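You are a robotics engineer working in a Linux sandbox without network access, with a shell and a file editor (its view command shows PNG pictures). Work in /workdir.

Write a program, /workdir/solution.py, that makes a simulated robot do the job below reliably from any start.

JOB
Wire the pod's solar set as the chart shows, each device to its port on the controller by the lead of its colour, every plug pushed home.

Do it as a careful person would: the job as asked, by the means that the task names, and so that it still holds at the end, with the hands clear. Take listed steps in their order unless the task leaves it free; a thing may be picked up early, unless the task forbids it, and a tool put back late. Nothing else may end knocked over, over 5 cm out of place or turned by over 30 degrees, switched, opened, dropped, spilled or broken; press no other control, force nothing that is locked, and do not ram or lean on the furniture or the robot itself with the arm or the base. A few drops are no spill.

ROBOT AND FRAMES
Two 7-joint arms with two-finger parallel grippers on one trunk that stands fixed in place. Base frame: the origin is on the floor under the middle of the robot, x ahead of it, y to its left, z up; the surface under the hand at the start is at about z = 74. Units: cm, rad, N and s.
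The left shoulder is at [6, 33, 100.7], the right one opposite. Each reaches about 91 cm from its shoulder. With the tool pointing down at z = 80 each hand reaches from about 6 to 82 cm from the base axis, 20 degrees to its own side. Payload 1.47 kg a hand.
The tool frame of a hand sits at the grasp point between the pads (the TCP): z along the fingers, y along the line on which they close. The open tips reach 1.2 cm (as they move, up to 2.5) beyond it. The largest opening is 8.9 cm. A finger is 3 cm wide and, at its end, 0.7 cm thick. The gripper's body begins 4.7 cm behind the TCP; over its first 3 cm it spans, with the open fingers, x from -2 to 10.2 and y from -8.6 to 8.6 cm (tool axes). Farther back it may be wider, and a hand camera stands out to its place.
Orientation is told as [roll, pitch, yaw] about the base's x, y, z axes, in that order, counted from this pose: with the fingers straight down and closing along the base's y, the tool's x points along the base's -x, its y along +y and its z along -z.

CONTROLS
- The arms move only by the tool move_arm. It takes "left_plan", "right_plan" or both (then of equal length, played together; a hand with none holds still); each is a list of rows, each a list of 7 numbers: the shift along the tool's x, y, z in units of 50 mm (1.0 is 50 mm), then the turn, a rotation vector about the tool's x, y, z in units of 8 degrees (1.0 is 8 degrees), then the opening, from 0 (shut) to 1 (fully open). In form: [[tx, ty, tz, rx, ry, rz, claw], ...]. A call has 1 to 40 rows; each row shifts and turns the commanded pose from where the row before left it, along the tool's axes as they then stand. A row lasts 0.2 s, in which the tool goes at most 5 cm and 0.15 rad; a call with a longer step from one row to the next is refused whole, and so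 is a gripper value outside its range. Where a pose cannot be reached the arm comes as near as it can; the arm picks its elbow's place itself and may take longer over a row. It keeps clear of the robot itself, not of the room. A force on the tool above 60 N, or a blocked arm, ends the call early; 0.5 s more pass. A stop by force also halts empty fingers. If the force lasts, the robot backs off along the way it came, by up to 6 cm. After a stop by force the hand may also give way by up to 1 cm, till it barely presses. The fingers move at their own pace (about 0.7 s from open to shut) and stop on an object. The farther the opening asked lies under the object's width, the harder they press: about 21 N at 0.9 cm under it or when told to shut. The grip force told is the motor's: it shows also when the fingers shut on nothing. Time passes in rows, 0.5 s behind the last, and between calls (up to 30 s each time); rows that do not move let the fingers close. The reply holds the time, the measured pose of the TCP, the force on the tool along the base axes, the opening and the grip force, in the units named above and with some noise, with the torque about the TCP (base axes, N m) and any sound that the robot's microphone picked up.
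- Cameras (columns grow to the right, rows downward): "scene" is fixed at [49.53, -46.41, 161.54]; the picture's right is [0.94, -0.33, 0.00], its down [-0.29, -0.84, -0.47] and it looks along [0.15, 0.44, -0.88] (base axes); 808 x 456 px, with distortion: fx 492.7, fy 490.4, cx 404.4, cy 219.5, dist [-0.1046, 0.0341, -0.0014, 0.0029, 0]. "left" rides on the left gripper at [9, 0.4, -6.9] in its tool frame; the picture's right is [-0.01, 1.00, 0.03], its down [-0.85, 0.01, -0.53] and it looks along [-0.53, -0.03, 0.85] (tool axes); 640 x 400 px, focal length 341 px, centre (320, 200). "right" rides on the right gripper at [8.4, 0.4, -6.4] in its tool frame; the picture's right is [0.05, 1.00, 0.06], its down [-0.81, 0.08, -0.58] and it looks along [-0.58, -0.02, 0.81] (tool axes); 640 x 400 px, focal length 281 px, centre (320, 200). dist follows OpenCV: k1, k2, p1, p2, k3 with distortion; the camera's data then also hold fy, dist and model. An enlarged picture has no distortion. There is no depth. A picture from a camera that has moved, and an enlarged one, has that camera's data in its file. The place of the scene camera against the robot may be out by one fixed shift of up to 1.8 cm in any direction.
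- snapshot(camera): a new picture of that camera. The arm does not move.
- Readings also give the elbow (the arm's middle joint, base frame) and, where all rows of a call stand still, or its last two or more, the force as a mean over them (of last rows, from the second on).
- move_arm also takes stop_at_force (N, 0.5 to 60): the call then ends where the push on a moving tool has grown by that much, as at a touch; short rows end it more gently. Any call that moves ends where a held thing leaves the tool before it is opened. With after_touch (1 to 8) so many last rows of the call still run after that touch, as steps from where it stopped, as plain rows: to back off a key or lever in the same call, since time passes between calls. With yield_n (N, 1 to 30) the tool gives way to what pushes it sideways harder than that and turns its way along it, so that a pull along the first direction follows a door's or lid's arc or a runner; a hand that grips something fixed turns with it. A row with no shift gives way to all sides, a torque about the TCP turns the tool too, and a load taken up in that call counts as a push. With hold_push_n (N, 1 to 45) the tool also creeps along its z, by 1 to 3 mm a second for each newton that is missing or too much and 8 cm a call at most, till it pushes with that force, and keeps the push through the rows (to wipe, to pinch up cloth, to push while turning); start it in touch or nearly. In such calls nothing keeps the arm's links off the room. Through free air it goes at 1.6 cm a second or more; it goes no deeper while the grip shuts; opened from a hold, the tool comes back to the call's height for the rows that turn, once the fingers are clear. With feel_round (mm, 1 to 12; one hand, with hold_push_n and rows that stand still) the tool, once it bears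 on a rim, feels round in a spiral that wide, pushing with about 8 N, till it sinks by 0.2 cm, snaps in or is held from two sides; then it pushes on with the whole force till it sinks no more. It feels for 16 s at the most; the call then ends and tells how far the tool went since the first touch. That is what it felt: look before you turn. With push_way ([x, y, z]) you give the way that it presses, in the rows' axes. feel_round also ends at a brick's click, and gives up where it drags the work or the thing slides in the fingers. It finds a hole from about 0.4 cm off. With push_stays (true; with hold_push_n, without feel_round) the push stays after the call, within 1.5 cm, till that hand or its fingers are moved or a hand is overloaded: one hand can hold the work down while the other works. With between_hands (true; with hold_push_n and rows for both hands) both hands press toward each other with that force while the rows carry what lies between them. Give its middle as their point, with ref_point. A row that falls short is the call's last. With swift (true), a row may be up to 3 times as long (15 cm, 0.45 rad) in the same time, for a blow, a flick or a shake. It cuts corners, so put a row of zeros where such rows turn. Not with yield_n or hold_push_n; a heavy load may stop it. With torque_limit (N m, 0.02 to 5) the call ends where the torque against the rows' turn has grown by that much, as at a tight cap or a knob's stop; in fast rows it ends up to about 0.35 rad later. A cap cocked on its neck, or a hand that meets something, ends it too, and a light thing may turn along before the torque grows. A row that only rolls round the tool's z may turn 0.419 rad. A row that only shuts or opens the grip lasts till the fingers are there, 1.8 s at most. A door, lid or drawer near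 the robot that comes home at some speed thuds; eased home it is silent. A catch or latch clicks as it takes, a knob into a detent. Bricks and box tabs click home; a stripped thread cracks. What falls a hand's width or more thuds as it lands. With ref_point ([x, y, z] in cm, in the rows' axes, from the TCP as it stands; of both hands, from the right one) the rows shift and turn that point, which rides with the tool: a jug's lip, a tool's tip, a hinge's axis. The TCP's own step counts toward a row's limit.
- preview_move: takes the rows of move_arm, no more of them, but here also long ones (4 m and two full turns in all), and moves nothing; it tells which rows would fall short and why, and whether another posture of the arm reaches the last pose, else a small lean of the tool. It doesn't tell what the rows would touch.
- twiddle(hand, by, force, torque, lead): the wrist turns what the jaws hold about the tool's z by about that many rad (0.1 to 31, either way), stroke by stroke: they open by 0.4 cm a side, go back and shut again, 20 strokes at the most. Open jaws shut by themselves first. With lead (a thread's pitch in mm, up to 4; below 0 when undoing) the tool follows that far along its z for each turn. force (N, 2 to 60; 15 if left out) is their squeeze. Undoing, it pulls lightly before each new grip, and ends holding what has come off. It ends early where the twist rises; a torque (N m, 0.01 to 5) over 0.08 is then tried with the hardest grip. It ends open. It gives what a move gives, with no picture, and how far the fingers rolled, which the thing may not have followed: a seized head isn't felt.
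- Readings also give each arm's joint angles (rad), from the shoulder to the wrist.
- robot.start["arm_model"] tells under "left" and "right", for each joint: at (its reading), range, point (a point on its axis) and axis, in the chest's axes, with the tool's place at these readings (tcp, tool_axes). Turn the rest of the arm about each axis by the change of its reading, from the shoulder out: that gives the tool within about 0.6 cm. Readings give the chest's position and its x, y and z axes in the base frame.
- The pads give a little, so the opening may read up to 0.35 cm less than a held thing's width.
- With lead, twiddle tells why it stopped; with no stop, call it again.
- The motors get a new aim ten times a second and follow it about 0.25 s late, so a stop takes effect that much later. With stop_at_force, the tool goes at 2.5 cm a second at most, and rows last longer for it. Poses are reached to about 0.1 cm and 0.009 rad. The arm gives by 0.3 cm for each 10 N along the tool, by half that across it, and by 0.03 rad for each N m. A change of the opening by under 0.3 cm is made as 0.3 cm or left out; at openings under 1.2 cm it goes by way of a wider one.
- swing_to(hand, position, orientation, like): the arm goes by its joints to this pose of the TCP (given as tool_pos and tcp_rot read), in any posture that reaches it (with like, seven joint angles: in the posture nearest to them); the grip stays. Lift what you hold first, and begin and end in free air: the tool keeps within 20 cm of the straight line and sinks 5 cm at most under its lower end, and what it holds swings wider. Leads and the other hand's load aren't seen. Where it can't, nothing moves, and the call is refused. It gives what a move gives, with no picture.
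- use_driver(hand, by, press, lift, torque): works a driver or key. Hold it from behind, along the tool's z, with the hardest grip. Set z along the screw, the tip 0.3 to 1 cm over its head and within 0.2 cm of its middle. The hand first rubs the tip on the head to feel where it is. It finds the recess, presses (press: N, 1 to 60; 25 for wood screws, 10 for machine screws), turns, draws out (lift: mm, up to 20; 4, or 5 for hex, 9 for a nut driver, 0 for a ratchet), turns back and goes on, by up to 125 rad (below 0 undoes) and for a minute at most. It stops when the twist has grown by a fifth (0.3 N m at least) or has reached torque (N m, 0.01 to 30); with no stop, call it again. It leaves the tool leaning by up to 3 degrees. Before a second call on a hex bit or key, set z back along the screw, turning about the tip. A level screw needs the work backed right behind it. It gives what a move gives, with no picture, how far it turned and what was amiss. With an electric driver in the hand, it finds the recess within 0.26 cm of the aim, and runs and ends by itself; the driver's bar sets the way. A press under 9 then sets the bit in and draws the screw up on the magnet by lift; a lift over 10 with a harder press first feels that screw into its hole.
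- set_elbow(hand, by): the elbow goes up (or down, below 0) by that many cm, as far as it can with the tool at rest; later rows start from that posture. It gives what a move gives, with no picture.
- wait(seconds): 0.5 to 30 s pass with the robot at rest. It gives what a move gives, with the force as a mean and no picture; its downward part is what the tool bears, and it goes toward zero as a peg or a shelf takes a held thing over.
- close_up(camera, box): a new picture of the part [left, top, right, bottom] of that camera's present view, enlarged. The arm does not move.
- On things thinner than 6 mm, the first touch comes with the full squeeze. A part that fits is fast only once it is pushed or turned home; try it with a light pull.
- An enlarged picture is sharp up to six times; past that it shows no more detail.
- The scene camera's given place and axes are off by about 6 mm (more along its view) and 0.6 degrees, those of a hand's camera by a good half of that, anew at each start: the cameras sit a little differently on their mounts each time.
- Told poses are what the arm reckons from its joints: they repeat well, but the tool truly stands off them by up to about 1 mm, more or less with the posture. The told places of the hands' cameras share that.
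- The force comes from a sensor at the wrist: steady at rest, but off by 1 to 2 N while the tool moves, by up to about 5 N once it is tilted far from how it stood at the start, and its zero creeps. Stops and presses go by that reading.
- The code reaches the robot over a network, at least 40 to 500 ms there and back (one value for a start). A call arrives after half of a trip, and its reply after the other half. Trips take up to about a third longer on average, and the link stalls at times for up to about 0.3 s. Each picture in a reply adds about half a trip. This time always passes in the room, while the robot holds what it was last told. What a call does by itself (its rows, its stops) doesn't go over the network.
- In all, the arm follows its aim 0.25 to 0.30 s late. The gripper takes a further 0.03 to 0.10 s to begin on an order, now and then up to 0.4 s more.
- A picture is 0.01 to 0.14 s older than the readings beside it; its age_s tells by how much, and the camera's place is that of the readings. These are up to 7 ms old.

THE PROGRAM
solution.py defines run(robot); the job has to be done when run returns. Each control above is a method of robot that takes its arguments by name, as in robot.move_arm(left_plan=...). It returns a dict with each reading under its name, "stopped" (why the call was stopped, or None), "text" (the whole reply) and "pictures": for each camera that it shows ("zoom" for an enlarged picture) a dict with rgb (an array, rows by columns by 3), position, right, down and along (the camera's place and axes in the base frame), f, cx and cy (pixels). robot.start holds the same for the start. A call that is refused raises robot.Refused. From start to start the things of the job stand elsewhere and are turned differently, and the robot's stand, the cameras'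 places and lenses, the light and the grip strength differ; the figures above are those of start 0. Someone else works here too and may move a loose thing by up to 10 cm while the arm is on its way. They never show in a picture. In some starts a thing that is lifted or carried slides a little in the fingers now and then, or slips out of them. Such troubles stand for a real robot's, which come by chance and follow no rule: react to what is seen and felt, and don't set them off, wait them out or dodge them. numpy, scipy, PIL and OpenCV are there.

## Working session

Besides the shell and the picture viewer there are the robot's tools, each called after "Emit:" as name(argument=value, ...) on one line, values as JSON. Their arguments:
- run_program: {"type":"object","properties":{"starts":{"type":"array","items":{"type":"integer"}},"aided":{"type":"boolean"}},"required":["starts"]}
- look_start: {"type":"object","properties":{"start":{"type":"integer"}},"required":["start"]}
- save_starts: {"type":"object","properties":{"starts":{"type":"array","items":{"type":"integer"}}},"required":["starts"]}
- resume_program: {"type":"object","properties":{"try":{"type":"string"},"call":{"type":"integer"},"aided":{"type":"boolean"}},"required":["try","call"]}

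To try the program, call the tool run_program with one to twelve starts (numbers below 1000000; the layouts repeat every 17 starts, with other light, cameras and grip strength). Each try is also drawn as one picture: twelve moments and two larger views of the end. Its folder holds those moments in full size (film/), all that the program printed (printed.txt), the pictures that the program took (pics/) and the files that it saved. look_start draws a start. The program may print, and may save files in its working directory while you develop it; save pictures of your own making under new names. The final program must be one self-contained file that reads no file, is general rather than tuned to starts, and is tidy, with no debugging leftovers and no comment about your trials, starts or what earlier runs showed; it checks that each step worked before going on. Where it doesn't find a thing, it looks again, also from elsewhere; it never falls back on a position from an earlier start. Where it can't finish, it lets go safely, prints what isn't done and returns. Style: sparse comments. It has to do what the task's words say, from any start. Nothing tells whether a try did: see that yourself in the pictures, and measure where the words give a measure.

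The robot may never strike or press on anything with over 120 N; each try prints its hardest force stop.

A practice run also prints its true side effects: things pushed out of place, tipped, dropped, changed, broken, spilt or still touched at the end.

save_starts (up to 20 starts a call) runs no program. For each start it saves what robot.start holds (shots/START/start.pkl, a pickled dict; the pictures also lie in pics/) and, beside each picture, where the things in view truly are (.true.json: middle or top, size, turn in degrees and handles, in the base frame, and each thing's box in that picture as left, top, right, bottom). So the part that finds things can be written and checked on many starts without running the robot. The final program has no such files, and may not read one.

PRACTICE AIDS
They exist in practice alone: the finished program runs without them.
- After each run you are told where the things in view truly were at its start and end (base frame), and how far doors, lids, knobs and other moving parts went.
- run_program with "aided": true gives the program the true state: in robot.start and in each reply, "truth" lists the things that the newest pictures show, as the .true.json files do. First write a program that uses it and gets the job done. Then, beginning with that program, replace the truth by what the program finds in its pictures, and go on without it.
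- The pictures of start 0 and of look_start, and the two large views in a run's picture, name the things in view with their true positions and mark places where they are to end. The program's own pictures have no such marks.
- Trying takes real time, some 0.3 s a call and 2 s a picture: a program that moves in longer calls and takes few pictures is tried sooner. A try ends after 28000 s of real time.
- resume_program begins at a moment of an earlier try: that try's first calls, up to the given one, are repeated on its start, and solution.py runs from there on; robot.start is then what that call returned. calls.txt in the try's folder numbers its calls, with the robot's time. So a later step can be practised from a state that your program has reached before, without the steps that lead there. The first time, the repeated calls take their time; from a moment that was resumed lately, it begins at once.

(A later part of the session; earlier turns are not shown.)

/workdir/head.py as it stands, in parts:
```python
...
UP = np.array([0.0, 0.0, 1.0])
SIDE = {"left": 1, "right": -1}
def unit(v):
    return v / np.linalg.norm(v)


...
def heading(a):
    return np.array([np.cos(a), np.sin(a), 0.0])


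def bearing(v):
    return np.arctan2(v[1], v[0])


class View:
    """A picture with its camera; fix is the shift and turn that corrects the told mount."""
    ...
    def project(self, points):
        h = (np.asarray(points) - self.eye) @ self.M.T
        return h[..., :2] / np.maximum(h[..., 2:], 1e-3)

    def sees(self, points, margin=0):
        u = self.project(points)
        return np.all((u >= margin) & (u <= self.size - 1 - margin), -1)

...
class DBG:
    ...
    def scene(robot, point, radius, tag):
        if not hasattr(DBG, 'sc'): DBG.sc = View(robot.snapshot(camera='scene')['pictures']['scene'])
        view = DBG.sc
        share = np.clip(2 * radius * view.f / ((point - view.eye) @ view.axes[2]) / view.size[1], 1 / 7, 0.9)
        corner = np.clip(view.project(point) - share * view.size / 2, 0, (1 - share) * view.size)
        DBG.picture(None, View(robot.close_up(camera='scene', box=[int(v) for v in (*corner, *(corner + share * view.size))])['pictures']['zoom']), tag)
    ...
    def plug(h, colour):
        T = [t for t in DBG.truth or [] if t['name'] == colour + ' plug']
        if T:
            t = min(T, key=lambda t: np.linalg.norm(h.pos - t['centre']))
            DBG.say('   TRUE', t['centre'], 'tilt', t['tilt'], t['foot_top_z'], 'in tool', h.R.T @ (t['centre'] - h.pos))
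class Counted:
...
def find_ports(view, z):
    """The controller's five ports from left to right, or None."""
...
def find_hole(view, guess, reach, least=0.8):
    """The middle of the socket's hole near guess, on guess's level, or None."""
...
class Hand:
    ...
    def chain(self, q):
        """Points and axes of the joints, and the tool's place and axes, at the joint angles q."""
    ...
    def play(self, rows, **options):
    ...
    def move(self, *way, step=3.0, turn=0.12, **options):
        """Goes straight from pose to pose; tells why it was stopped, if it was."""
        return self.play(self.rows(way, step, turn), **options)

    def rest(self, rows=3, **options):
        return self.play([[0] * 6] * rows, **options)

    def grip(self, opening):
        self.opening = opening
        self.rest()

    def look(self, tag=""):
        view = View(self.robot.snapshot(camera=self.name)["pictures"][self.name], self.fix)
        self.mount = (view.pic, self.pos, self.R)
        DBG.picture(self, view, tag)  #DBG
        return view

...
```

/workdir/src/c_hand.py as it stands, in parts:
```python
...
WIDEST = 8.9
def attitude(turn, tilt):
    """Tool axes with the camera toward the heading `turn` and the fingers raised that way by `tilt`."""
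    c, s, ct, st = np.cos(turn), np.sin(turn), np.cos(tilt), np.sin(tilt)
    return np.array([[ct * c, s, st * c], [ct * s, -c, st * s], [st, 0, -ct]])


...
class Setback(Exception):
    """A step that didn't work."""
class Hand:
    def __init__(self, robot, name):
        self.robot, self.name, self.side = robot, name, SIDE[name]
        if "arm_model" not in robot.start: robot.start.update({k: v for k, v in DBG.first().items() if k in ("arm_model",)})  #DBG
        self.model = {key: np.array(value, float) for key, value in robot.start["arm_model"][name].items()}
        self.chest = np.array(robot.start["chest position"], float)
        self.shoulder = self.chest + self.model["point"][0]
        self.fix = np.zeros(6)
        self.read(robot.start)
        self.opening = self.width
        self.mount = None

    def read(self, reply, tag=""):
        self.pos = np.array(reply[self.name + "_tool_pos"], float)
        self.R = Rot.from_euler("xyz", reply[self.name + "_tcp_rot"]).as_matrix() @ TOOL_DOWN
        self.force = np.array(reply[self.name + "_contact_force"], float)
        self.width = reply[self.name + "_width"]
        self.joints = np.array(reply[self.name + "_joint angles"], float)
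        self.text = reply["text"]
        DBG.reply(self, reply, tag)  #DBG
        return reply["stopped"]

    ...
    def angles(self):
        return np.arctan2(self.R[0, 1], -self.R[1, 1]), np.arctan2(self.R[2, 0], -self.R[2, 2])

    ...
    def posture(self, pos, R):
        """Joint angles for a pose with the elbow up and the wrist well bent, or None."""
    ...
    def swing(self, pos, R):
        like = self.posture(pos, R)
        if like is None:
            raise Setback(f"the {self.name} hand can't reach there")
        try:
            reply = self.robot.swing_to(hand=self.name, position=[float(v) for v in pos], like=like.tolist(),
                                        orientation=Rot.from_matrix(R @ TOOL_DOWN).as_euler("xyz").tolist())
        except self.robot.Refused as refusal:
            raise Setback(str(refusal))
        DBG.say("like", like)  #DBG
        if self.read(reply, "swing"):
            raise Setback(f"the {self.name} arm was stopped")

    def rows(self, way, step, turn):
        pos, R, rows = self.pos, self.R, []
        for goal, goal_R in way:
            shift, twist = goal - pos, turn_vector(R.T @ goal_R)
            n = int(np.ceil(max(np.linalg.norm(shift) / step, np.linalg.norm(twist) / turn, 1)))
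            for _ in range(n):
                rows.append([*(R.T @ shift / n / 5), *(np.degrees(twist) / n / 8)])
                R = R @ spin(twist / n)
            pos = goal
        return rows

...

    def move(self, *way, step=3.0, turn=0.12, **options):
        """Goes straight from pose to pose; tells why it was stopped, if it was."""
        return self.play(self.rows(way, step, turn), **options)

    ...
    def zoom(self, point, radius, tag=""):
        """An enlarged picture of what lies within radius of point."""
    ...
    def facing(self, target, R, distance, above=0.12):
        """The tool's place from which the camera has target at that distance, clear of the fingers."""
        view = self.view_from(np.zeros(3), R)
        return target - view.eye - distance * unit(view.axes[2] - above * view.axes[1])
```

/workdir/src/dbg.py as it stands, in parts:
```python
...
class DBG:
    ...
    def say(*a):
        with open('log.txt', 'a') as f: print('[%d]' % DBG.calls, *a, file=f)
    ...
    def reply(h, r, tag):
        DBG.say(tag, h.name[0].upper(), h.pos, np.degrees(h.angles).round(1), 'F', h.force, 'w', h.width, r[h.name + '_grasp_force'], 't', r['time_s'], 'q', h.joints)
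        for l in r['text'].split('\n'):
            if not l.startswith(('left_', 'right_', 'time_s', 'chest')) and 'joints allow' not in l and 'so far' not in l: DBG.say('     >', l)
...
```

View /workdir/v/a.png

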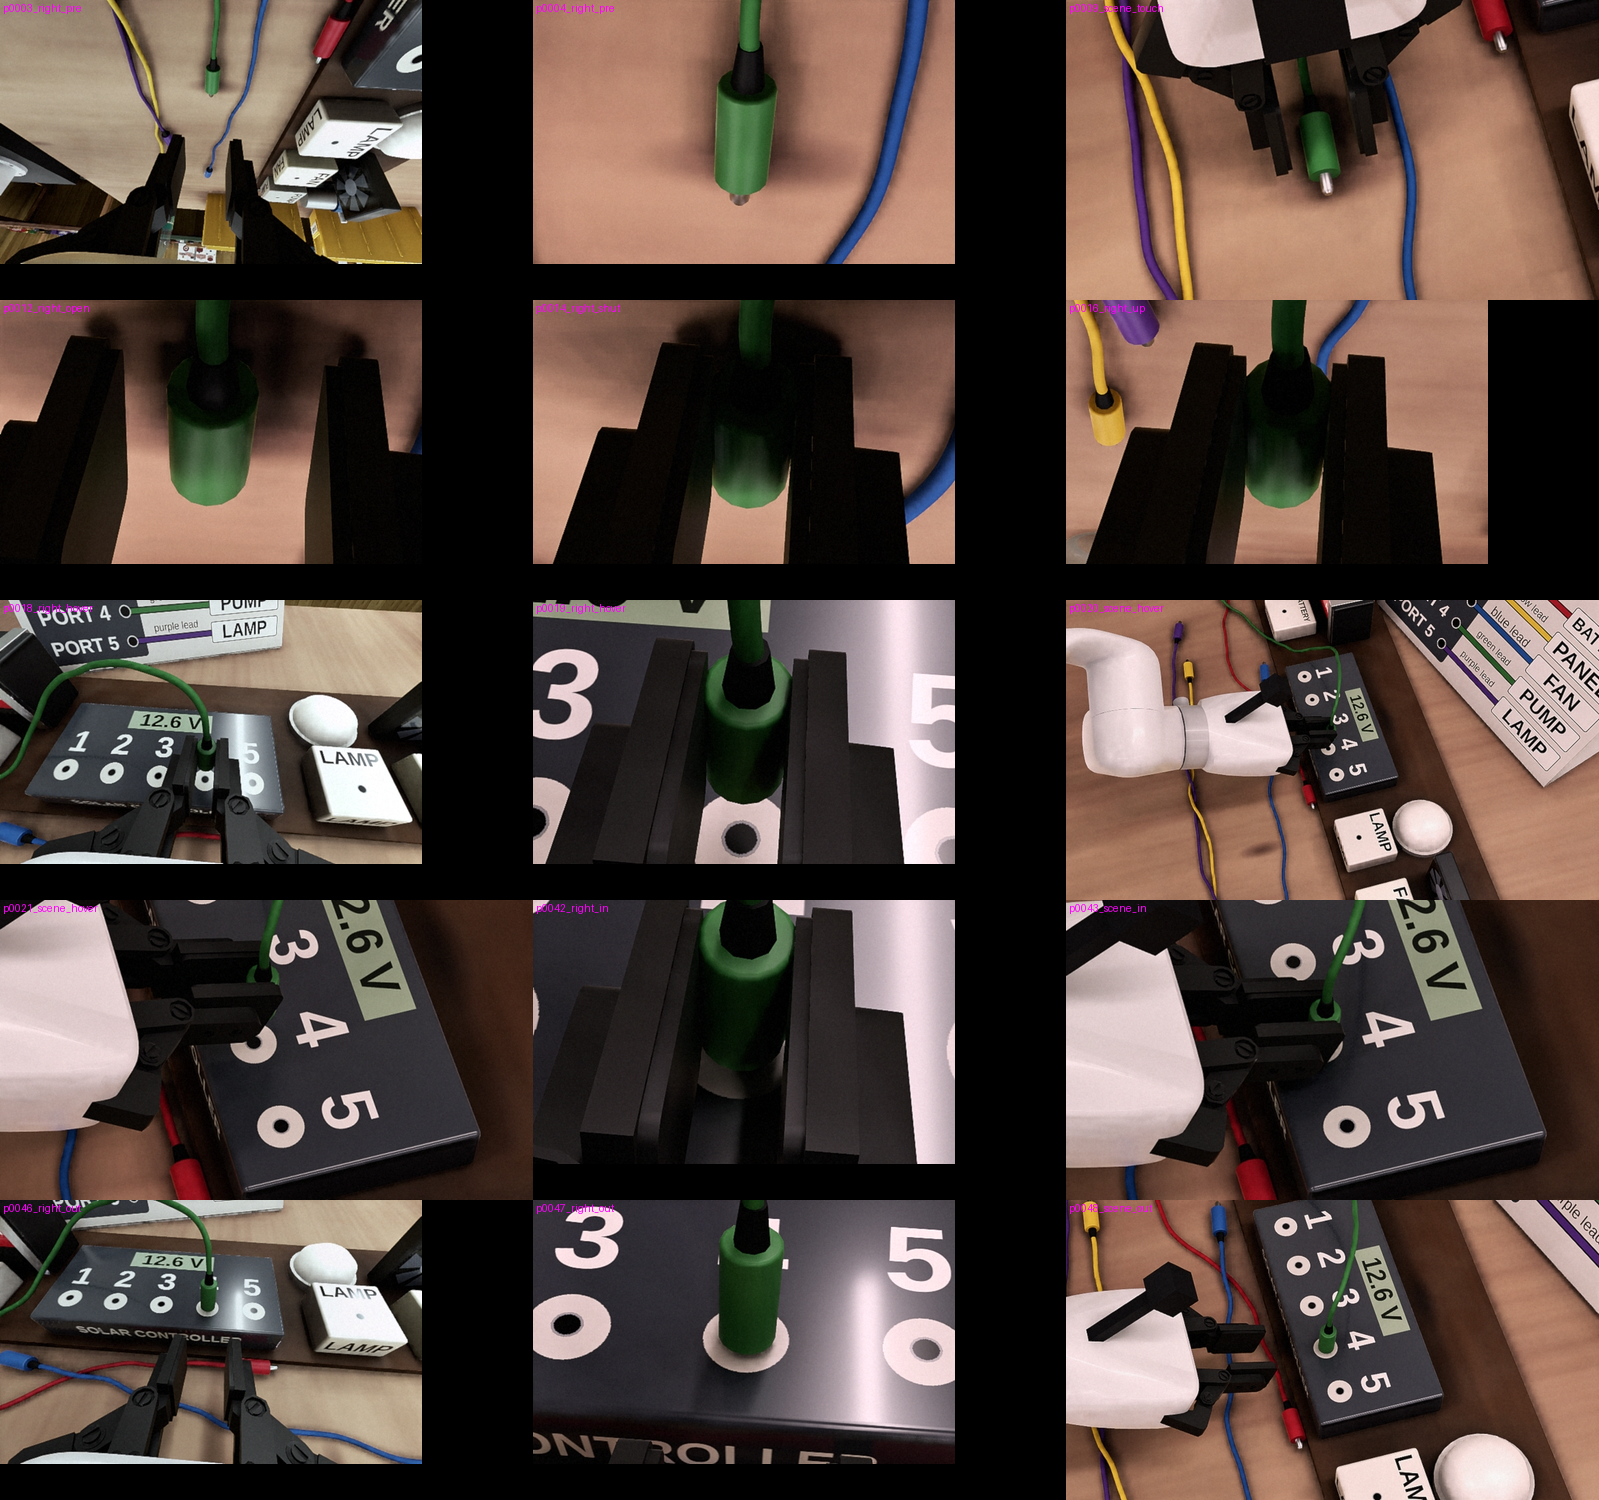

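```bash
cd /workdir
cp head.py solution.py; cat >> solution.py <<'EOF'
def run(robot):
    robot=Counted(robot)
    fix,X=pickle.load(open('/workdir/cal0.pkl','rb'))
    h=Hand(robot,'right'); h.fix=fix['right']; h.opening=0; h.look('a')
    def rel(v,n=1,**kw): return h.play([[*(h.R.T@np.array(v)/5/n),0,0,0]]*n+[[0]*6]*2,**kw)
    h.rest(20,hold_push_n=16,feel_round=4,push_way=(h.R.T@-UP).tolist()); DBG.plug(h,'green')
    h.rest(); DBG.plug(h,'green')
    h.grip(2.2); DBG.plug(h,'green')
    rel([0.9,0,1.0],3); h.grip(0);DBG.plug(h,'green')
    for i in range(5): rel([0,0,-0.2]); DBG.plug(h,'green')
    h.grip(2.2); DBG.plug(h,'green')
    R=h.R; P=X[3]+2.9*UP-R@[-1.5,0,2.2]
    h.move((P,R),step=1); h.grip(0);DBG.plug(h,'green')
    for i in range(5): rel([0,0,-0.25]); DBG.plug(h,'green')
    DBG.scene(robot,X[3],4,'in')
    h.grip(2.2); DBG.plug(h,'green')
EOF
```

```text
(no output)
```

Emit:
resume_program(try="005_start0", call=23, aided=true)

```text
start 0: the program ran to its end; ended at 73 s after 22 calls; force stops 0; side effects: the hand isn't clear of solar lead green b; picture: runs/006_start0/film.png
truly, at the start (base frame, cm): yellow lead middle [49.8, -6.1, 74.4]; yellow plug middle [54.3, 17.3, 74.7], turned 169.0 degrees; yellow plug middle [45.8, -29.6, 74.7], turned -10.0 degrees; red lead middle [63.0, 15.0, 74.3]; red plug middle [66.8, 37.5, 74.7], turned -17.0 degrees; red plug middle [64.3, -7.9, 74.7], turned 175.0 degrees; purple lead middle [49.8, 1.7, 74.4]; purple plug middle [54.6, 24.9, 74.7], turned -22.0 degrees; purple plug middle [48.6, -22.0, 74.7], turned -176.0 degrees; blue lead middle [59.0, -10.2, 74.3]; blue plug middle [64.8, 13.0, 74.7], turned -125.0 degrees; blue plug middle [53.3, -33.4, 74.7], turned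 129.0 degrees; green lead middle [58.4, 12.2, 74.3]; green plug middle [61.7, 35.9, 74.7], turned 16.0 degrees; green plug middle [55.6, -11.6, 74.7], turned -3.0 degrees; water bottle middle [41.4, -46.5, 84.0], turned -101.0 degrees
truly, at the end (base frame, cm): yellow lead middle [49.8, -6.1, 74.4]; yellow plug middle [54.3, 17.3, 74.7], turned 169.0 degrees; yellow plug middle [45.8, -29.6, 74.7], turned -10.0 degrees; red lead middle [63.2, 15.3, 74.3]; red plug middle [66.9, 38.0, 74.7], turned -18.0 degrees; red plug middle [64.3, -7.9, 74.7], turned 175.0 degrees; purple lead middle [49.8, 1.7, 74.4]; purple plug middle [54.6, 24.9, 74.7], turned -22.0 degrees; purple plug middle [48.6, -22.0, 74.7], turned -176.0 degrees; blue lead middle [59.0, -10.2, 74.3]; blue plug middle [64.8, 13.0, 74.7], turned -125.0 degrees; blue plug middle [53.3, -33.4, 74.7], turned 129.0 degrees; green lead middle [69.6, 12.0, 79.2]; green plug middle [61.6, 32.4, 74.7], turned 20.0 degrees; green plug middle [68.7, -3.7, 79.7], turned 176.0 degrees; wiring chart middle [99.0, 3.6, 86.4], turned -76.0 degrees
```

```bash
cd /workdir; cat > lg <<'EOF'
#!/bin/bash
D=${1:-$(ls -d runs/*/ | tail -1)}; sed 's/ t [0-9.]* q.*//' $D/log.txt | cut -c1-300
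EOF
chmod +x lg; ./lg
```

```text
[0]  R [66.26 -3.48 81.58] [-4.5 69.9] F [ 0.4  0.8 -0.8] w 1.29 20.5
[2]  R [66.54 -3.48 80.32] [-4.3 78.1] F [ 1.   0.8 -0.1] w 1.29 20.7
[2]      > the right tool went since the first touch: [0.19, -0.03, -0.54]
[2]      > stopped in row 20 (right hand): it sank and bears again, or is held from two sides; the commanded pose is now the measured one
[2]    TRUE [68.8, -3.7, 79.7] tilt 7 [77.4, 81.9] in tool [-0.14  0.05  2.35]
[3]  R [66.54 -3.48 80.32] [-4.5 78.1] F [ 0.4  0.8 -0.5] w 1.29 21.0
[3]    TRUE [68.8, -3.7, 79.7] tilt 7 [77.4, 81.9] in tool [-0.14  0.05  2.35]
[4]  R [66.54 -3.47 80.32] [-4.5 78.1] F [ 0.3  1.  -0.5] w 2.21 0.0
[4]    TRUE [68.8, -3.7, 79.7] tilt 6 [77.4, 81.9] in tool [-0.14  0.06  2.35]
[5]  R [67.41 -3.5  81.29] [-4.5 78.1] F [ 0.5  0.4 -0.7] w 2.21 0.1
[6]  R [67.42 -3.52 81.3 ] [-4.5 78.1] F [ 0.4  0.2 -0.5] w 1.29 21.0
[6]    TRUE [68.7, -3.7, 79.7] tilt 5 [77.4, 81.9] in tool [-1.3   0.08  1.59]
[7]  R [67.41 -3.52 81.29] [-4.5 78.2] F [-1.5 -0.3  2.9] w 1.29 20.3
[7]    TRUE [68.7, -3.7, 79.7] tilt 5 [77.4, 81.9] in tool [-1.29  0.08  1.6 ]
[8]  R [67.41 -3.52 81.29] [-4.5 78.3] F [-2.9 -1.   6. ] w 1.29 20.9
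[8]    TRUE [68.7, -3.7, 79.7] tilt 5 [77.4, 81.9] in tool [-1.29  0.08  1.6 ]
[9]  R [67.41 -3.53 81.28] [-4.6 78.4] F [-4.6 -1.4  8.9] w 1.29 21.1
[9]    TRUE [68.7, -3.7, 79.7] tilt 5 [77.4, 81.9] in tool [-1.29  0.07  1.59]
[10]  R [67.46 -3.55 81.26] [-4.6 78.6] F [-5.1 -1.8 11.4] w 1.29 20.6
[10]    TRUE [68.8, -3.7, 79.7] tilt 7 [77.4, 81.9] in tool [-1.26  0.05  1.63]
[11]  R [67.53 -3.55 81.24] [-4.8 78.8] F [-4.9 -2.2 13.6] w 1.29 20.8
[11]    TRUE [68.8, -3.7, 79.7] tilt 8 [77.4, 81.9] in tool [-1.26  0.05  1.55]
[12]  R [67.53 -3.56 81.24] [-4.6 78.9] F [ 0.1  0.8 -0.5] w 2.16 0.1
[12]    TRUE [68.8, -3.7, 79.7] tilt 6 [77.4, 81.9] in tool [-1.27  0.04  1.55]
[13]  R [66.56 -3.49 81.67] [-4.7 78. ] F [ 0.3  0.8 -0.5] w 2.16 0.1
[14]  R [66.6  -3.51 81.66] [-4.7 78. ] F [ 0.5  0.4 -0.5] w 1.29 21.0
[14]    TRUE [68.8, -3.7, 79.7] tilt 6 [77.4, 81.9] in tool [-1.46  0.    2.57]
[15]  R [66.59 -3.51 81.66] [-4.8 78.1] F [-1.5 -0.3  2.6] w 1.29 20.3
[15]    TRUE [68.8, -3.7, 79.7] tilt 6 [77.4, 81.9] in tool [-1.46  0.    2.57]
[16]  R [66.58 -3.5  81.65] [-4.8 78.3] F [-3.  -0.8  5.6] w 1.29 21.5
[16]    TRUE [68.7, -3.7, 79.7] tilt 6 [77.4, 81.9] in tool [-1.48  0.02  2.48]
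[17]  R [66.66 -3.5  81.62] [-4.4 78.5] F [-4.2 -1.1  9.5] w 1.29 20.5
[17]    TRUE [68.8, -3.7, 79.7] tilt 7 [77.4, 81.9] in tool [-1.45  0.04  2.49]
[18]  R [66.69 -3.5  81.6 ] [-4.6 78.8] F [-4.8 -1.4 12.3] w 1.29 20.6
[18]    TRUE [68.8, -3.7, 79.7] tilt 7 [77.4, 81.9] in tool [-1.45  0.04  2.45]
[19]  R [66.75 -3.49 81.57] [-4.6 79. ] F [-5.2 -1.5 14.7] w 1.29 21.4
[19]    TRUE [68.9, -3.7, 79.6] tilt 9 [77.4, 81.9] in tool [-1.52  0.04  2.5 ]
[22]  R [66.75 -3.49 81.57] [-4.6 79.1] F [ 0.   0.9 -0.5] w 2.16 0.0
[22]    TRUE [68.7, -3.7, 79.7] tilt 5 [77.4, 81.9] in tool [-1.47  0.06  2.28]
```

```bash
cd /workdir; grep -E "^\[(6|9)\]  R" runs/006_start0/log.txt; grep -E "^\[(23|37)\]  R" runs/005_start0/log.txt; cat > off.py <<'EOF'
import pickle,types,os
import numpy as np
def fake(mod,name='right',s=0):
    mod.DBG.say=staticmethod(lambda *a:None)
    return mod.Hand(types.SimpleNamespace(start=pickle.load(open(f'/workdir/shots/{s}/start.pkl','rb'))),name)
EOF
python3 - <<'EOF'
import head,off
from head import *
h=off.fake(head)
import re
def q(f,c):
    l=[l for l in open(f) if l.startswith('[%d]  R'%c)][0]; return np.array(l.split('q [')[1].split(']')[0].split(),float)
for f,c,F in (('runs/006_start0/log.txt',9,[-5,-1.6,9.4]),('runs/005_start0/log.txt',37,[0.4,2.3,17.4])):
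    p,a,t,R=h.chain(q(f,c)); J=np.c_[np.cross(a,t-p)/100,a].T
    for K in ([1500,1500,1000,1000,1000,800,800],[1000]*7,[1000,1000,600,600,300,300,200]):
        C=J@np.diag(1/np.array(K,float))@J.T
        print(K,(C[:,:3]@F)*[100,100,100,57,57,57])
EOF
```

```text
[6]  R [67.42 -3.52 81.3 ] [-4.5 78.1] F [ 0.4  0.2 -0.5] w 1.29 21.0 t 48.2 q [ 1.12  0.85 -0.57  1.82 -2.11  0.7   2.94]
[9]  R [67.41 -3.53 81.28] [-4.6 78.4] F [-4.6 -1.4  8.9] w 1.29 21.1 t 52.8 q [ 1.12  0.86 -0.57  1.82 -2.11  0.71  2.94]
[23]  R [66.29 -3.49 81.6 ] [-4.5 69.9] F [ 0.4  0.8 -0.8] w 1.29 20.9 t 34.1 q [ 1.11  0.78 -0.59  1.83 -2.06  0.53  2.83]
[37]  R [66.49 -3.53 80.62] [-4.4 70.9] F [ 0.8  3.1 16.6] w 1.29 21.0 t 53.0 q [ 1.11  0.82 -0.59  1.82 -2.08  0.55  2.88]
[1500, 1500, 1000, 1000, 1000, 800, 800] [ 0.15  0.04  0.33  0.16 -0.34 -0.04]
[1000, 1000, 1000, 1000, 1000, 1000, 1000] [ 0.15  0.07  0.4   0.24 -0.35 -0.03]
[1000, 1000, 600, 600, 300, 300, 200] [ 0.26  0.04  0.58  0.23 -0.66 -0.1 ]
[1500, 1500, 1000, 1000, 1000, 800, 800] [ 0.41  0.25  0.86  0.45 -0.87  0.02]
[1000, 1000, 1000, 1000, 1000, 1000, 1000] [ 0.42  0.34  1.01  0.63 -0.9   0.06]
[1000, 1000, 600, 600, 300, 300, 200] [ 0.74  0.36  1.45  0.64 -1.65 -0.  ]
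```

```bash
cd /workdir
cp head.py solution.py; cat >> solution.py <<'EOF'
def run(robot):
    robot=Counted(robot)
    fix,X=pickle.load(open('/workdir/cal0.pkl','rb'))
    h=Hand(robot,'right'); h.fix=fix['right']; h.opening=0; h.look('a')
    def rel(v,n=1,**kw): return h.play([[*(h.R.T@np.array(v)/5/n),0,0,0]]*n+[[0]*6]*2,**kw)
    F0=h.force.copy()
    rel([0,0,-0.7],3); DBG.plug(h,'green')
    for i in range(2):
        F=h.force-F0; rel([F[0]*0.045,F[1]*0.045,-0.1]); DBG.plug(h,'green')
    P=h.pos.copy()
    for i in range(10):
        e=P-h.pos
        rel([e[0]-0.07,e[1],-0.2]); DBG.plug(h,'green')
        if 'snap' in h.text: break
    rel([-0.07,0,-0.2]); DBG.plug(h,'green')
    rel([-0.07,0,-0.2]); DBG.plug(h,'green')
    h.grip(2.2); DBG.plug(h,'green')
    R=h.R; P=X[3]+3.0*UP-R@[-1.5,0,2.2]
    h.move((P,R),step=1); h.grip(0);DBG.plug(h,'green')
    for i in range(7):
        e=P-h.pos
        rel([e[0]-0.13,e[1],-0.4]); DBG.plug(h,'green')
    DBG.scene(robot,X[3],4,'in')
    h.grip(2.2); DBG.plug(h,'green')
    P=X[3]+0.6*UP-R@[-1.5,0,1.4]
    h.move((P,R),step=1); h.grip(0);DBG.plug(h,'green')
    for i in range(8):
        rel([0.08,0,0.25]); DBG.plug(h,'green')
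EOF
```

```text
(no output)
```

Emit:
resume_program(try="005_start0", call=23, aided=true)

```text
start 0: the program ran to its end; ended at 89 s after 36 calls; force stops 1, the hardest at 60 N; side effects: solar lead green b is still touched; picture: runs/007_start0/film.png
truly, at the start (base frame, cm): yellow lead middle [49.8, -6.1, 74.4]; yellow plug middle [54.3, 17.3, 74.7], turned 169.0 degrees; yellow plug middle [45.8, -29.6, 74.7], turned -10.0 degrees; red lead middle [63.0, 15.0, 74.3]; red plug middle [66.8, 37.5, 74.7], turned -17.0 degrees; red plug middle [64.3, -7.9, 74.7], turned 175.0 degrees; purple lead middle [49.8, 1.7, 74.4]; purple plug middle [54.6, 24.9, 74.7], turned -22.0 degrees; purple plug middle [48.6, -22.0, 74.7], turned -176.0 degrees; blue lead middle [59.0, -10.2, 74.3]; blue plug middle [64.8, 13.0, 74.7], turned -125.0 degrees; blue plug middle [53.3, -33.4, 74.7], turned 129.0 degrees; green lead middle [58.4, 12.2, 74.3]; green plug middle [61.7, 35.9, 74.7], turned 16.0 degrees; green plug middle [55.6, -11.6, 74.7], turned -3.0 degrees; water bottle middle [41.4, -46.5, 84.0], turned -101.0 degrees
truly, at the end (base frame, cm): yellow lead middle [49.8, -6.1, 74.4]; yellow plug middle [54.3, 17.3, 74.7], turned 169.0 degrees; yellow plug middle [45.8, -29.6, 74.7], turned -10.0 degrees; red lead middle [63.2, 15.3, 74.3]; red plug middle [66.9, 38.0, 74.7], turned -18.0 degrees; red plug middle [64.3, -7.9, 74.7], turned 175.0 degrees; purple lead middle [49.8, 1.7, 74.4]; purple plug middle [54.6, 24.9, 74.7], turned -22.0 degrees; purple plug middle [48.6, -22.0, 74.7], turned -176.0 degrees; blue lead middle [59.0, -10.2, 74.3]; blue plug middle [64.8, 13.0, 74.7], turned -125.0 degrees; blue plug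 middle [53.3, -33.4, 74.7], turned 129.0 degrees; green lead middle [69.5, 12.1, 79.8]; green plug middle [61.5, 32.3, 74.7], turned 21.0 degrees; green plug middle [69.2, -3.6, 81.1], turned 178.0 degrees; wiring chart middle [99.0, 3.6, 86.4], turned -76.0 degrees
```

```bash
cd /workdir; ./lg | tr -s ' ' | awk '/TRUE/{sub(/^\[[0-9]*\]/,""); printf "%s",$0; next}{printf "\n%s",$0}'
```

```text
[0] R [66.26 -3.48 81.58] [-4.5 69.9] F [ 0.4 0.8 -0.8] w 1.29 20.5
[2] R [66.29 -3.45 81. ] [-4.5 70. ] F [0.4 0.8 1.7] w 1.29 20.4 TRUE [68.6, -3.7, 79.9] tilt 2 [77.7, 82.2] in tool [-0.24 0.07 2.56]
[3] R [66.29 -3.45 80.96] [-4.4 70.1] F [0.7 1.6 2.7] w 1.29 21.0 TRUE [68.6, -3.7, 79.9] tilt 2 [77.7, 82.1] in tool [-0.2 0.08 2.54]
[4] R [66.3 -3.44 80.91] [-4.5 70.1] F [-0.7 0.5 3.6] w 1.29 21.3 TRUE [68.6, -3.7, 79.8] tilt 2 [77.6, 82.1] in tool [-0.25 0.08 2.55]
[5] R [66.34 -3.44 80.83] [-4.5 70.3] F [-1.4 0.1 5.7] w 1.29 21.1 TRUE [68.7, -3.7, 79.8] tilt 3 [77.6, 82.0] in tool [-0.17 0.08 2.58]
[6] R [66.32 -3.45 80.81] [-4.6 70.6] F [1.3 0.7 6.3] w 1.29 20.9 TRUE [68.7, -3.7, 79.8] tilt 3 [77.5, 82.0] in tool [-0.16 0.07 2.59]
[7] R [66.28 -3.45 80.74] [-4.6 70.8] F [2.2 0.5 8.2] w 1.29 21.2 TRUE [68.6, -3.7, 79.7] tilt 3 [77.5, 81.9] in tool [-0.22 0.07 2.54]
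[8] R [66.28 -3.44 80.69] [-4.7 71. ] F [ 0.9 0.2 10.6] w 1.29 21.2 TRUE [68.6, -3.7, 79.6] tilt 2 [77.4, 81.9] in tool [-0.27 0.08 2.56]
[9] R [66.28 -3.47 80.59] [-4.6 71.1] F [-0.4 0.1 12.9] w 1.29 20.8 TRUE [68.6, -3.7, 79.6] tilt 2 [77.3, 81.8] in tool [-0.18 0.05 2.53]
[10] R [66.26 -3.45 80.37] [-4.6 71.1] F [ 1.6 0. 11.6] w 1.29 20.9 TRUE [68.6, -3.7, 79.4] tilt 2 [77.1, 81.6] in tool [-0.16 0.07 2.54]
[11] R [66.26 -3.44 80.18] [-4.7 71.2] F [ 1.5 0.4 11.6] w 1.29 21.0
[11] > heard: snap TRUE [68.6, -3.7, 79.2] tilt 2 [76.9, 81.4] in tool [-0.17 0.08 2.54]
[12] R [66.25 -3.44 80.17] [-4.6 71.4] F [ 1.8 0. 13.5] w 1.29 20.6 TRUE [68.6, -3.7, 79.2] tilt 2 [76.9, 81.4] in tool [-0.16 0.08 2.55]
[13] R [66.23 -3.44 80.15] [-4.7 71.7] F [ 1. 0.4 15.9] w 1.29 20.6 TRUE [68.6, -3.7, 79.2] tilt 1 [76.9, 81.4] in tool [-0.15 0.07 2.56]
[14] R [66.23 -3.44 80.16] [-4.6 71.7] F [ 0.2 0.7 -0.5] w 2.16 0.1 TRUE [68.6, -3.7, 79.2] tilt 1 [76.9, 81.4] in tool [-0.16 0.08 2.56]
[15] R [66.41 -3.61 81.65] [-4.6 70. ] F [ 0.1 0.7 -0.6] w 2.16 0.1
[16] R [66.44 -3.58 81.7 ] [-4.6 70. ] F [ 0.3 1.4 -0.4] w 1.23 20.4 TRUE [68.6, -3.8, 79.2] tilt 2 [76.9, 81.4] in tool [-1.61 0.05 2.89]
[17] R [66.62 -3.51 81.72] [-4.7 70.3] F [-8.4 -0.1 8.9] w 1.23 21.1 TRUE [68.7, -3.7, 79.2] tilt 4 [76.9, 81.4] in tool [-1.67 0.02 2.82]
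[18] R [66.67 -3.47 81.71] [-4.5 70.7] F [-10.9 0.1 13.6] w 1.23 20.4 TRUE [68.7, -3.7, 79.2] tilt 5 [76.9, 81.5] in tool [-1.69 0.08 2.76]
[19] R [66.84 -3.49 81.41] [-4.5 70.8] F [-9.4 2.2 13.4] w 1.29 21.6 TRUE [68.7, -3.7, 79.2] tilt 6 [76.9, 81.5] in tool [-1.47 0.07 2.49]
[20] R [66.99 -3.57 81.25] [-4.4 71. ] F [-9.1 2.1 16.6] w 1.29 20.9 TRUE [68.7, -3.7, 79.2] tilt 6 [76.9, 81.5] in tool [-1.38 0.02 2.29]
[21] R [67.08 -3.58 80.98] [-4.5 71.3] F [-6.1 2.1 18. ] w 1.29 20.9 TRUE [68.7, -3.7, 79.2] tilt 5 [76.9, 81.5] in tool [-1.16 0.01 2.11]
[22] R [67.05 -3.6 80.96] [-4.4 71.8] F [-3.6 3.7 20.7] w 1.29 20.8 TRUE [68.7, -3.7, 79.2] tilt 5 [76.9, 81.5] in tool [-1.16 -0. 2.12]
[23] R [67.03 -3.6 80.86] [-4.5 72.3] F [ 0.1 3.3 23. ] w 1.29 20.9 TRUE [68.7, -3.7, 79.2] tilt 4 [76.9, 81.5] in tool [-1.07 -0.01 2.1 ]
[26] R [66.67 -3.78 80.01] [-4.5 71.6] F [ 0.7 0.1 -0.3] w 2.07 1.8
[26] > stopped in row 1 (right hand): the force on the tool passed its limit at 60 N (the readings are from after the stop); the commanded pose is now the measured one TRUE [68.6, -3.7, 79.2] tilt 2 [76.9, 81.4] in tool [-0.17 -0.23 2.08]
[27] R [67.69 -3.57 80.22] [-4.5 71.6] F [ 0.3 0.8 -0.6] w 2.16 0.0
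[28] R [67.69 -3.61 80.25] [-4.7 71.6] F [0.3 0.1 0. ] w 1.29 21.0 TRUE [68.6, -3.7, 79.2] tilt 1 [76.9, 81.4] in tool [-0.71 0.03 1.2 ]
[29] R [67.69 -3.61 80.25] [-4.6 71.6] F [ 1.3 0.8 -6.1] w 1.29 20.9 TRUE [68.6, -3.7, 79.2] tilt 2 [76.9, 81.4] in tool [-0.71 0.03 1.2 ]
[30] R [67.74 -3.63 80.35] [-4.5 71.2] F [ -2.1 -0.1 -12.9] w 1.29 21.1 TRUE [68.6, -3.7, 79.3] tilt 2 [77.0, 81.5] in tool [-0.72 0.01 1.15]
[31] R [67.77 -3.62 80.55] [-4.6 71. ] F [ -3.6 0. -12.9] w 1.29 20.7 TRUE [68.6, -3.7, 79.5] tilt 2 [77.2, 81.7] in tool [-0.72 0.02 1.13]
[32] R [68. -3.59 81.16] [-4.6 71.6] F [ 0.2 0.8 -0.6] w 1.29 21.5
[32] > heard: pop TRUE [68.9, -3.7, 80.1] tilt 2 [77.8, 82.3] in tool [-0.72 0.05 1.19]
[33] R [68.1 -3.62 81.47] [-4.7 71.6] F [ 0.6 0.6 -0.6] w 1.29 20.9 TRUE [69.0, -3.7, 80.4] tilt 2 [78.1, 82.6] in tool [-0.73 0.02 1.19]
[34] R [68.08 -3.6 81.69] [-4.7 71.6] F [ 0.1 0.6 -0.6] w 1.29 21.1 TRUE [69.0, -3.7, 80.6] tilt 2 [78.4, 82.9] in tool [-0.74 0.04 1.22]
[35] R [68.2 -3.61 82. ] [-4.7 71.6] F [ 0.2 0.5 -0.8] w 1.29 21.2 TRUE [69.1, -3.7, 80.9] tilt 2 [78.7, 83.2] in tool [-0.76 0.03 1.2 ]
[36] R [68.32 -3.55 82.2 ] [-4.7 71.6] F [ 0.1 0.7 -0.9] w 1.29 20.7 TRUE [69.2, -3.6, 81.1] tilt 2 [78.9, 83.4] in tool [-0.77 -0.01 1.18]
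```

```bash
cd /workdir
python3 - <<'EOF'
s=open('src/c_hand.py').read()
s=s.replace("""        self.opening = self.width
""","""        self.aim = (self.pos, self.R)
        self.opening = self.width
""")
s=s.replace("""        if self.read(reply, "swing"):
""","""        self.aim = (pos, R)
        if self.read(reply, "swing"):
""")
s=s.replace("""        DBG.reply(self, reply, tag)  #DBG
""","""        if reply["stopped"] or "out of reach" in self.text:
            self.aim = (self.pos, self.R)
        DBG.reply(self, reply, tag)  #DBG
""")
s=s.replace("pos, R, rows = self.pos, self.R, []","(pos, R), rows = self.aim, []")
s=s.replace("""        return self.play(self.rows(way, step, turn), **options)""","""        rows = self.rows(way, step, turn) + [[0] * 6] * settle
        self.aim = way[-1]
        return self.play(rows, **options)""").replace("turn=0.12, **options","turn=0.12, settle=0, **options")
s=s.replace("""        DBG.say("like", like)  #DBG\n""","")
open('src/c_hand.py','w').write(s)
EOF
cat > src/d_survey.py <<'EOF'
# Where the sockets lie along the board, roughly, in port spacings to the left of port 3: the ports, then the devices.
SOCKET_PLACES = np.array([2, 1, 0, -1, -2, 8.75, 4.97, -4.26, -6.63, -9.0])
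SOCKET_HEIGHT = 3.85


def adjust(hands, sightings, sockets):
    """Fits the sockets' places and the errors of both camera mounts to all sightings."""
    def misfit(x):
        fixes, points = dict(zip(hands, x[:12].reshape(2, 6))), x[12:].reshape(-1, 3)
        pixels = [(View(pic, fixes[hand]).project(points[which]) - at).ravel() / 0.3 for hand, pic, which, at in sightings]
        level = (points[:, 2] - points[:5, 2].mean()) / 0.2
        return np.concatenate([*pixels, x[:12] / np.tile([0.35] * 3 + [0.007] * 3, 2), level, (points - sockets).ravel() / 5])

    x = least_squares(misfit, np.r_[hands[0].fix, hands[1].fix, sockets.ravel()], loss="soft_l1", x_scale="jac", max_nfev=30).x
    hands[0].fix, hands[1].fix = x[:6], x[6:12]
    return x[12:].reshape(-1, 3)


class Board:
    def __init__(self, sockets):
        self.sockets = sockets
        self.centre = sockets[2]
        self.turn = bearing(sockets[0] - sockets[4]) - np.pi / 2
        self.ahead, self.left = heading(self.turn), heading(self.turn + np.pi / 2)
        self.table = sockets[:, 2].mean() - SOCKET_HEIGHT

    def point(self, front, left, height):
        return np.r_[(self.centre - front * self.ahead + left * self.left)[:2], self.table + height]

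    def front_of(self, points):
        return (self.centre - points) @ self.ahead

    def left_of(self, points):
        return (points - self.centre) @ self.left


def park(hand):
    place = np.array([37, 29 * hand.side, 107.0])
    if np.linalg.norm(hand.pos - place) > 1 or abs(hand.angles[0]) > 0.1:
        hand.swing(place, attitude(0, 0.35))


def survey(hands):
    """Finds the ten sockets from many sides, which also tells how the cameras truly sit."""
    for hand in hands:
        park(hand)
    board, views = None, []
    for hand in hands:
        for x, y, tilt in ((57, 3, 0.6), (52, 12, 0.55), (55, -4, 0.9), (62, 8, 0.4)):
            hand.swing(np.array([x, y * hand.side, 102.0]), attitude(0.15 * hand.side, tilt))
            views.append((hand, hand.look("board").pic))
            ports = find_ports(View(views[-1][1]), 74 + SOCKET_HEIGHT)
            if board is None and ports is not None:
                board = Board(ports[2] + np.outer(SOCKET_PLACES, ports[0] - ports[4]) / 4)
            if board:
                break
        else:
            raise Setback("the controller isn't in sight")
        for out, turn, tilt, distance in ((0, 0.2, 1.2, 24), (26, 0.65, 1.2, 24), (28, 0.5, 0.7, 28),
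                                          (16, 1.2, 0.25, 27), (14, 0, 0.35, 27), (16, -1.2, 0.25, 27)):
            R = attitude(turn * hand.side, tilt)
            for front in (0, 3, 6, 9):
                pos = hand.facing(board.point(front, out * hand.side, SOCKET_HEIGHT), R, distance)
                if hand.posture(pos, R) is not None:
                    hand.swing(pos, R)
                    views.append((hand, hand.look("board").pic))
                    break
        park(hand)
    sockets = board.sockets
    for reach in (1.6, 1.4, 0.3):
        sightings = []
        for hand, pic in views:
            view = View(pic, hand.fix)
            holes = {k: find_hole(view, guess, reach, 0.88) for k, guess in enumerate(sockets) if view.sees(guess, 8)}
            which = [k for k in holes if holes[k] is not None]
            if which:
                sightings.append((hand, pic, which, view.project([holes[k] for k in which])))
        sockets = adjust(hands, sightings, sockets)
    counts = np.bincount(np.concatenate([s[2] for s in sightings]), minlength=len(sockets))
    DBG.say("sockets", counts, sockets.T, hands[0].fix, hands[1].fix)  #DBG
    if counts.min() == 0:
        raise Setback("a socket isn't in sight")
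    return Board(sockets)


EOF
cat > src/x_aided.py <<'EOF'
LEAN=np.radians(15)
TIP=2.46
GIVE=np.array([0.027,0.075])
WIRING={'red':(6,0),'yellow':(5,1),'blue':(2,8),'green':(3,9),'purple':(4,7)}
def true_plugs(colour):
    o=[]
    for t in DBG.truth:
        if t['name']==colour+' plug':
            c=np.array(t['centre']); L=[t for t in DBG.truth if t['name']==colour+' lead'][0]
            e=min(L['corners'],key=lambda e:np.linalg.norm(e-c)); o.append((c,unit(c-e),t['size'][2]/4.4))
    return o
def push(h,tip,socket,R,colour):
    G=socket-R@tip
    h.move((G+0.4*UP,R),step=0.5,settle=3); F0=h.force.copy()
    e=h.pos-h.aim[0]
    h.move((G-0.35*UP,R),step=0.15,settle=2); DBG.say('depth',(G-h.pos),h.force-F0); DBG.plug(h,colour)
    F=h.force-F0
    h.move((h.aim[0]+[F[0]*0.04,F[1]*0.04,-0.15],R),settle=2)
    P=h.pos.copy(); down=-UP-0.35*heading(h.angles[0]); snapped=False
    for i in range(12):
        e=(P-h.pos)*[1,1,0]
        h.move((h.aim[0]+e+0.35*down,R@h.R.T@h.aim[1]),step=0.12,settle=2); DBG.say('depth',(G-h.pos),h.force-F0); DBG.plug(h,colour)
        if snapped or (h.force-F0)[2]>28: break
        snapped='snap' in h.text
    h.move((h.pos,h.R),step=0.5,settle=2)
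    return snapped
def run(robot):
    robot=Counted(robot)
    hands=[Hand(robot,n) for n in SIDE]
    board=survey(hands)
    for colour in ('red','purple','green','blue','yellow'):
      for h,k in sorted(zip(hands,WIRING[colour]),key=lambda a:a[1]):
        h.opening=WIDEST
        h.swing(board.point(19,14*h.side,30),attitude(0,0.5)); h.rest(); h.look('over')
        T=[t for t in true_plugs(colour) if t[1][2]>-0.8]
        c,d,sc=max(T,key=lambda t:t[0][1]*h.side); DBG.say('PLUG',colour,c,d)
        d=unit(d*[1,1,0])
        if board.front_of(c)<6.2:
            R=attitude(bearing(-d),0); P=np.r_[c[:2],board.table+TIP]
            h.swing(P+9*UP,R); h.grip(2.4); h.move((P+1.8*UP,R)); h.move((P,R),step=0.1,stop_at_force=3); DBG.say('board touch',h.pos-P)
            h.move((h.pos+0.1*UP,R),(h.pos+0.1*UP-3*board.ahead,R),step=0.5); h.move((h.aim[0]+9*UP,R)); h.look('swept')
            c,d,sc=min(true_plugs(colour),key=lambda t:np.linalg.norm(t[0]-c)); DBG.say('PLUG',colour,c,d); d=unit(d*[1,1,0])
        R=attitude(bearing(-d),-LEAN)
        B=c+d*(1.3*sc-0.25); B[2]=board.table+3*np.sin(LEAN)
        P=B-R@[-1.5,0,TIP]
        h.swing(P+11*UP,R); h.grip(2.2); h.look('pre'); h.zoom(c,3,'pre')
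        h.move((P+3*UP,R)); h.zoom(c,2.5,'low')
        h.move((P+0.7*UP,R)); h.move((P-0.5*UP,R),step=0.08,stop_at_force=3); DBG.say('touch',h.pos-P)
        h.move((h.pos+0.1*UP,R)); h.grip(0); DBG.plug(h,colour)
        ct=h.R.T@(c-h.pos); ct[1]=0; dt=np.array([-np.cos(LEAN),0,np.sin(LEAN)]); tip=ct+dt*2.2*sc
        S=board.sockets[k]
        for a in np.radians(np.arange(0,60,5)):
            R2=attitude(board.turn+a*h.side,np.pi/2-LEAN); G=S-R2@tip; stage=G-10*heading(board.turn+a*h.side)+5*UP
            qs=[h.posture(p,R2) for p in (G,stage)]
            if all(q is not None and q[4]>-2.45 and q[6]<2.75 for q in qs): break
        psi=board.turn+a*h.side
        lift=h.pos+10*UP-board.ahead*max(0,13-board.front_of(c))
        h.move((h.pos+4*UP,R),(lift,R),step=1.5)
        h.swing(lift*0.7+stage*0.3+3*UP,attitude(psi,0.35))
        h.swing(stage,R2)
        h.move((G+2*UP,R2),step=1.5); h.look('hover'); h.zoom(h.pos+h.R@ct,2.2,'held'); DBG.plug(h,colour); DBG.say('expected',ct)
        DBG.scene(robot,board.point(8,0,5),32,'hover')
        ok=push(h,tip,S,R2,colour)
        print(colour,k,ok)
        h.grip(2.4); h.move((h.aim[0]-5*h.R[:,2],R2),step=1.5); h.zoom(S+UP,3,'out'); DBG.plug(h,colour)
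        h.move((stage-4*h.R[:,2],R2))
        h.swing(board.point(24,14*h.side,28),attitude(0.3*h.side,0.5)); park(h)
EOF
cat > build.py <<'EOF'
import sys,re,glob
parts=sys.argv[1:]
fs=['src/a_view.py','src/dbg.py']+sorted(glob.glob('src/[b-w]_*.py'))+parts
s=''.join(open(f).read() for f in fs)
open('solution.py','w').write(s); open('head.py','w').write(s)
EOF
python3 build.py src/x_aided.py; python3 - <<'EOF'
import head,off
from head import *
h=off.fake(head,'left')
for x in (64,73):
  for y in (44,33,22,10,0,-10,-20,-30):
    o=[]
    for a in range(-30,61,15):
        R=attitude(np.radians(a),np.radians(75)); q=h.posture(np.array([x,y,80.])-2.4*R[:,2],R)
        o.append('%d:%s'%(a,'-' if q is None else '%.1f/%.1f/%.1f'%tuple(q[4:])))
    print(x,y,*o)
EOF
```

```text
64 44 -30:- -15:- 0:- 15:- 30:-2.6/1.1/2.9 45:-2.2/1.2/2.8 60:-1.8/1.3/2.7
64 33 -30:- -15:- 0:- 15:- 30:-2.3/1.2/2.8 45:-1.9/1.3/2.7 60:-1.6/1.4/2.6
64 22 -30:- -15:- 0:- 15:-2.4/1.1/2.8 30:-2.0/1.2/2.7 45:-1.7/1.4/2.6 60:-1.4/1.5/2.5
64 10 -30:- -15:- 0:-2.5/1.1/2.8 15:-2.1/1.2/2.7 30:-1.8/1.3/2.6 45:-1.5/1.5/2.5 60:-1.3/1.7/2.4
64 0 -30:- -15:-2.7/0.9/2.8 0:-2.3/1.1/2.7 15:-1.9/1.2/2.6 30:-1.7/1.4/2.4 45:-1.4/1.6/2.3 60:-
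64 -10 -30:- -15:-2.5/0.9/2.7 0:-2.1/1.1/2.5 15:-1.8/1.2/2.4 30:-1.6/1.5/2.2 45:- 60:-
64 -20 -30:-2.7/0.7/2.7 -15:-2.3/0.9/2.5 0:-1.9/1.1/2.3 15:-1.7/1.3/2.1 30:- 45:- 60:-
64 -30 -30:-2.4/0.6/2.4 -15:-2.1/0.8/2.2 0:- 15:- 30:- 45:- 60:-
73 44 -30:- -15:- 0:- 15:- 30:-2.5/1.0/2.8 45:-2.1/1.1/2.6 60:-1.8/1.3/2.5
73 33 -30:- -15:- 0:- 15:-2.7/0.9/2.8 30:-2.3/1.1/2.7 45:-1.9/1.2/2.6 60:-1.6/1.4/2.4
73 22 -30:- -15:- 0:- 15:-2.4/1.0/2.7 30:-2.1/1.1/2.6 45:-1.7/1.3/2.5 60:-1.5/1.5/2.3
73 10 -30:- -15:- 0:-2.6/0.9/2.7 15:-2.2/1.0/2.6 30:-1.8/1.2/2.4 45:-1.6/1.4/2.3 60:-
73 0 -30:- -15:- 0:-2.4/0.9/2.6 15:-2.0/1.1/2.4 30:-1.7/1.3/2.3 45:- 60:-
73 -10 -30:- -15:-2.5/0.7/2.6 0:-2.2/0.9/2.4 15:-1.8/1.1/2.2 30:- 45:- 60:-
73 -20 -30:- -15:-2.3/0.7/2.3 0:-1.9/0.9/2.1 15:- 30:- 45:- 60:-
73 -30 -30:- -15:- 0:- 15:- 30:- 45:- 60:-
```

```bash
cd /workdir; sed -i 's/q\[4\]>-2.45 and q\[6\]<2.75/q[4]>-2.6 and q[6]<2.88/' src/x_aided.py; python3 build.py src/x_aided.py
```

```text
(no output)
```

Emit:
run_program(starts=[11], aided=true)

```text
start 11: the program ran to its end; ended at 619 s after 388 calls; force stops 0; side effects: none; picture: runs/008_start11/film.png
truly, at the start (base frame, cm): yellow lead middle [53.2, -13.8, 74.1]; yellow plug middle [47.9, 8.0, 74.3], turned -5.0 degrees; yellow plug middle [60.4, -35.5, 74.3], turned -179.0 degrees; red lead middle [61.0, 5.1, 74.0]; red plug middle [57.1, 28.7, 74.3], turned 23.0 degrees; red plug middle [64.9, -18.5, 74.3], turned 22.0 degrees; purple lead middle [53.1, -3.9, 74.0]; purple plug middle [49.1, 18.1, 74.3], turned -134.0 degrees; purple plug middle [48.9, -27.2, 74.3], turned -18.0 degrees; blue lead middle [63.7, -19.6, 74.0]; blue plug middle [60.3, 3.6, 74.3], turned 5.0 degrees; blue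 plug middle [61.9, -41.5, 74.3], turned -36.0 degrees; green lead middle [54.9, -10.7, 74.1]; green plug middle [57.9, 12.8, 74.3], turned 176.0 degrees; green plug middle [55.7, -33.3, 74.3], turned 18.0 degrees; baked bean tin middle [49.1, -55.1, 79.1], turned -88.0 degrees
truly, at the end (base frame, cm): yellow lead middle [70.2, 10.5, 81.9]; yellow plug middle [69.4, 30.4, 78.8], turned -115.0 degrees; yellow plug middle [71.1, -1.4, 78.8], turned 66.0 degrees; red lead middle [77.2, 5.1, 81.5]; red plug middle [70.3, 15.0, 78.8], turned -77.0 degrees; red plug middle [70.9, 2.7, 78.8], turned -176.0 degrees; purple lead middle [71.2, -12.4, 81.2]; purple plug middle [71.9, -13.7, 78.8], turned -6.0 degrees; purple plug middle [72.5, -22.8, 78.8], turned -110.0 degrees; blue lead middle [72.7, -20.5, 82.5]; blue plug middle [71.3, -5.5, 78.8], turned 4.0 degrees; blue plug middle [73.0, -33.4, 79.5], turned 165.0 degrees; green lead middle [72.6, -24.0, 80.3]; green plug middle [71.6, -9.6, 78.8], turned -7.0 degrees; green plug middle [73.7, -42.4, 78.8], turned -145.0 degrees; baked bean tin middle [49.1, -55.1, 79.1], turned -88.0 degrees
red 0 True
red 6 True
purple 4 True
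purple 7 True
green 3 True
green 9 True
blue 2 True
blue 8 False
yellow 1 True
yellow 5 True
```

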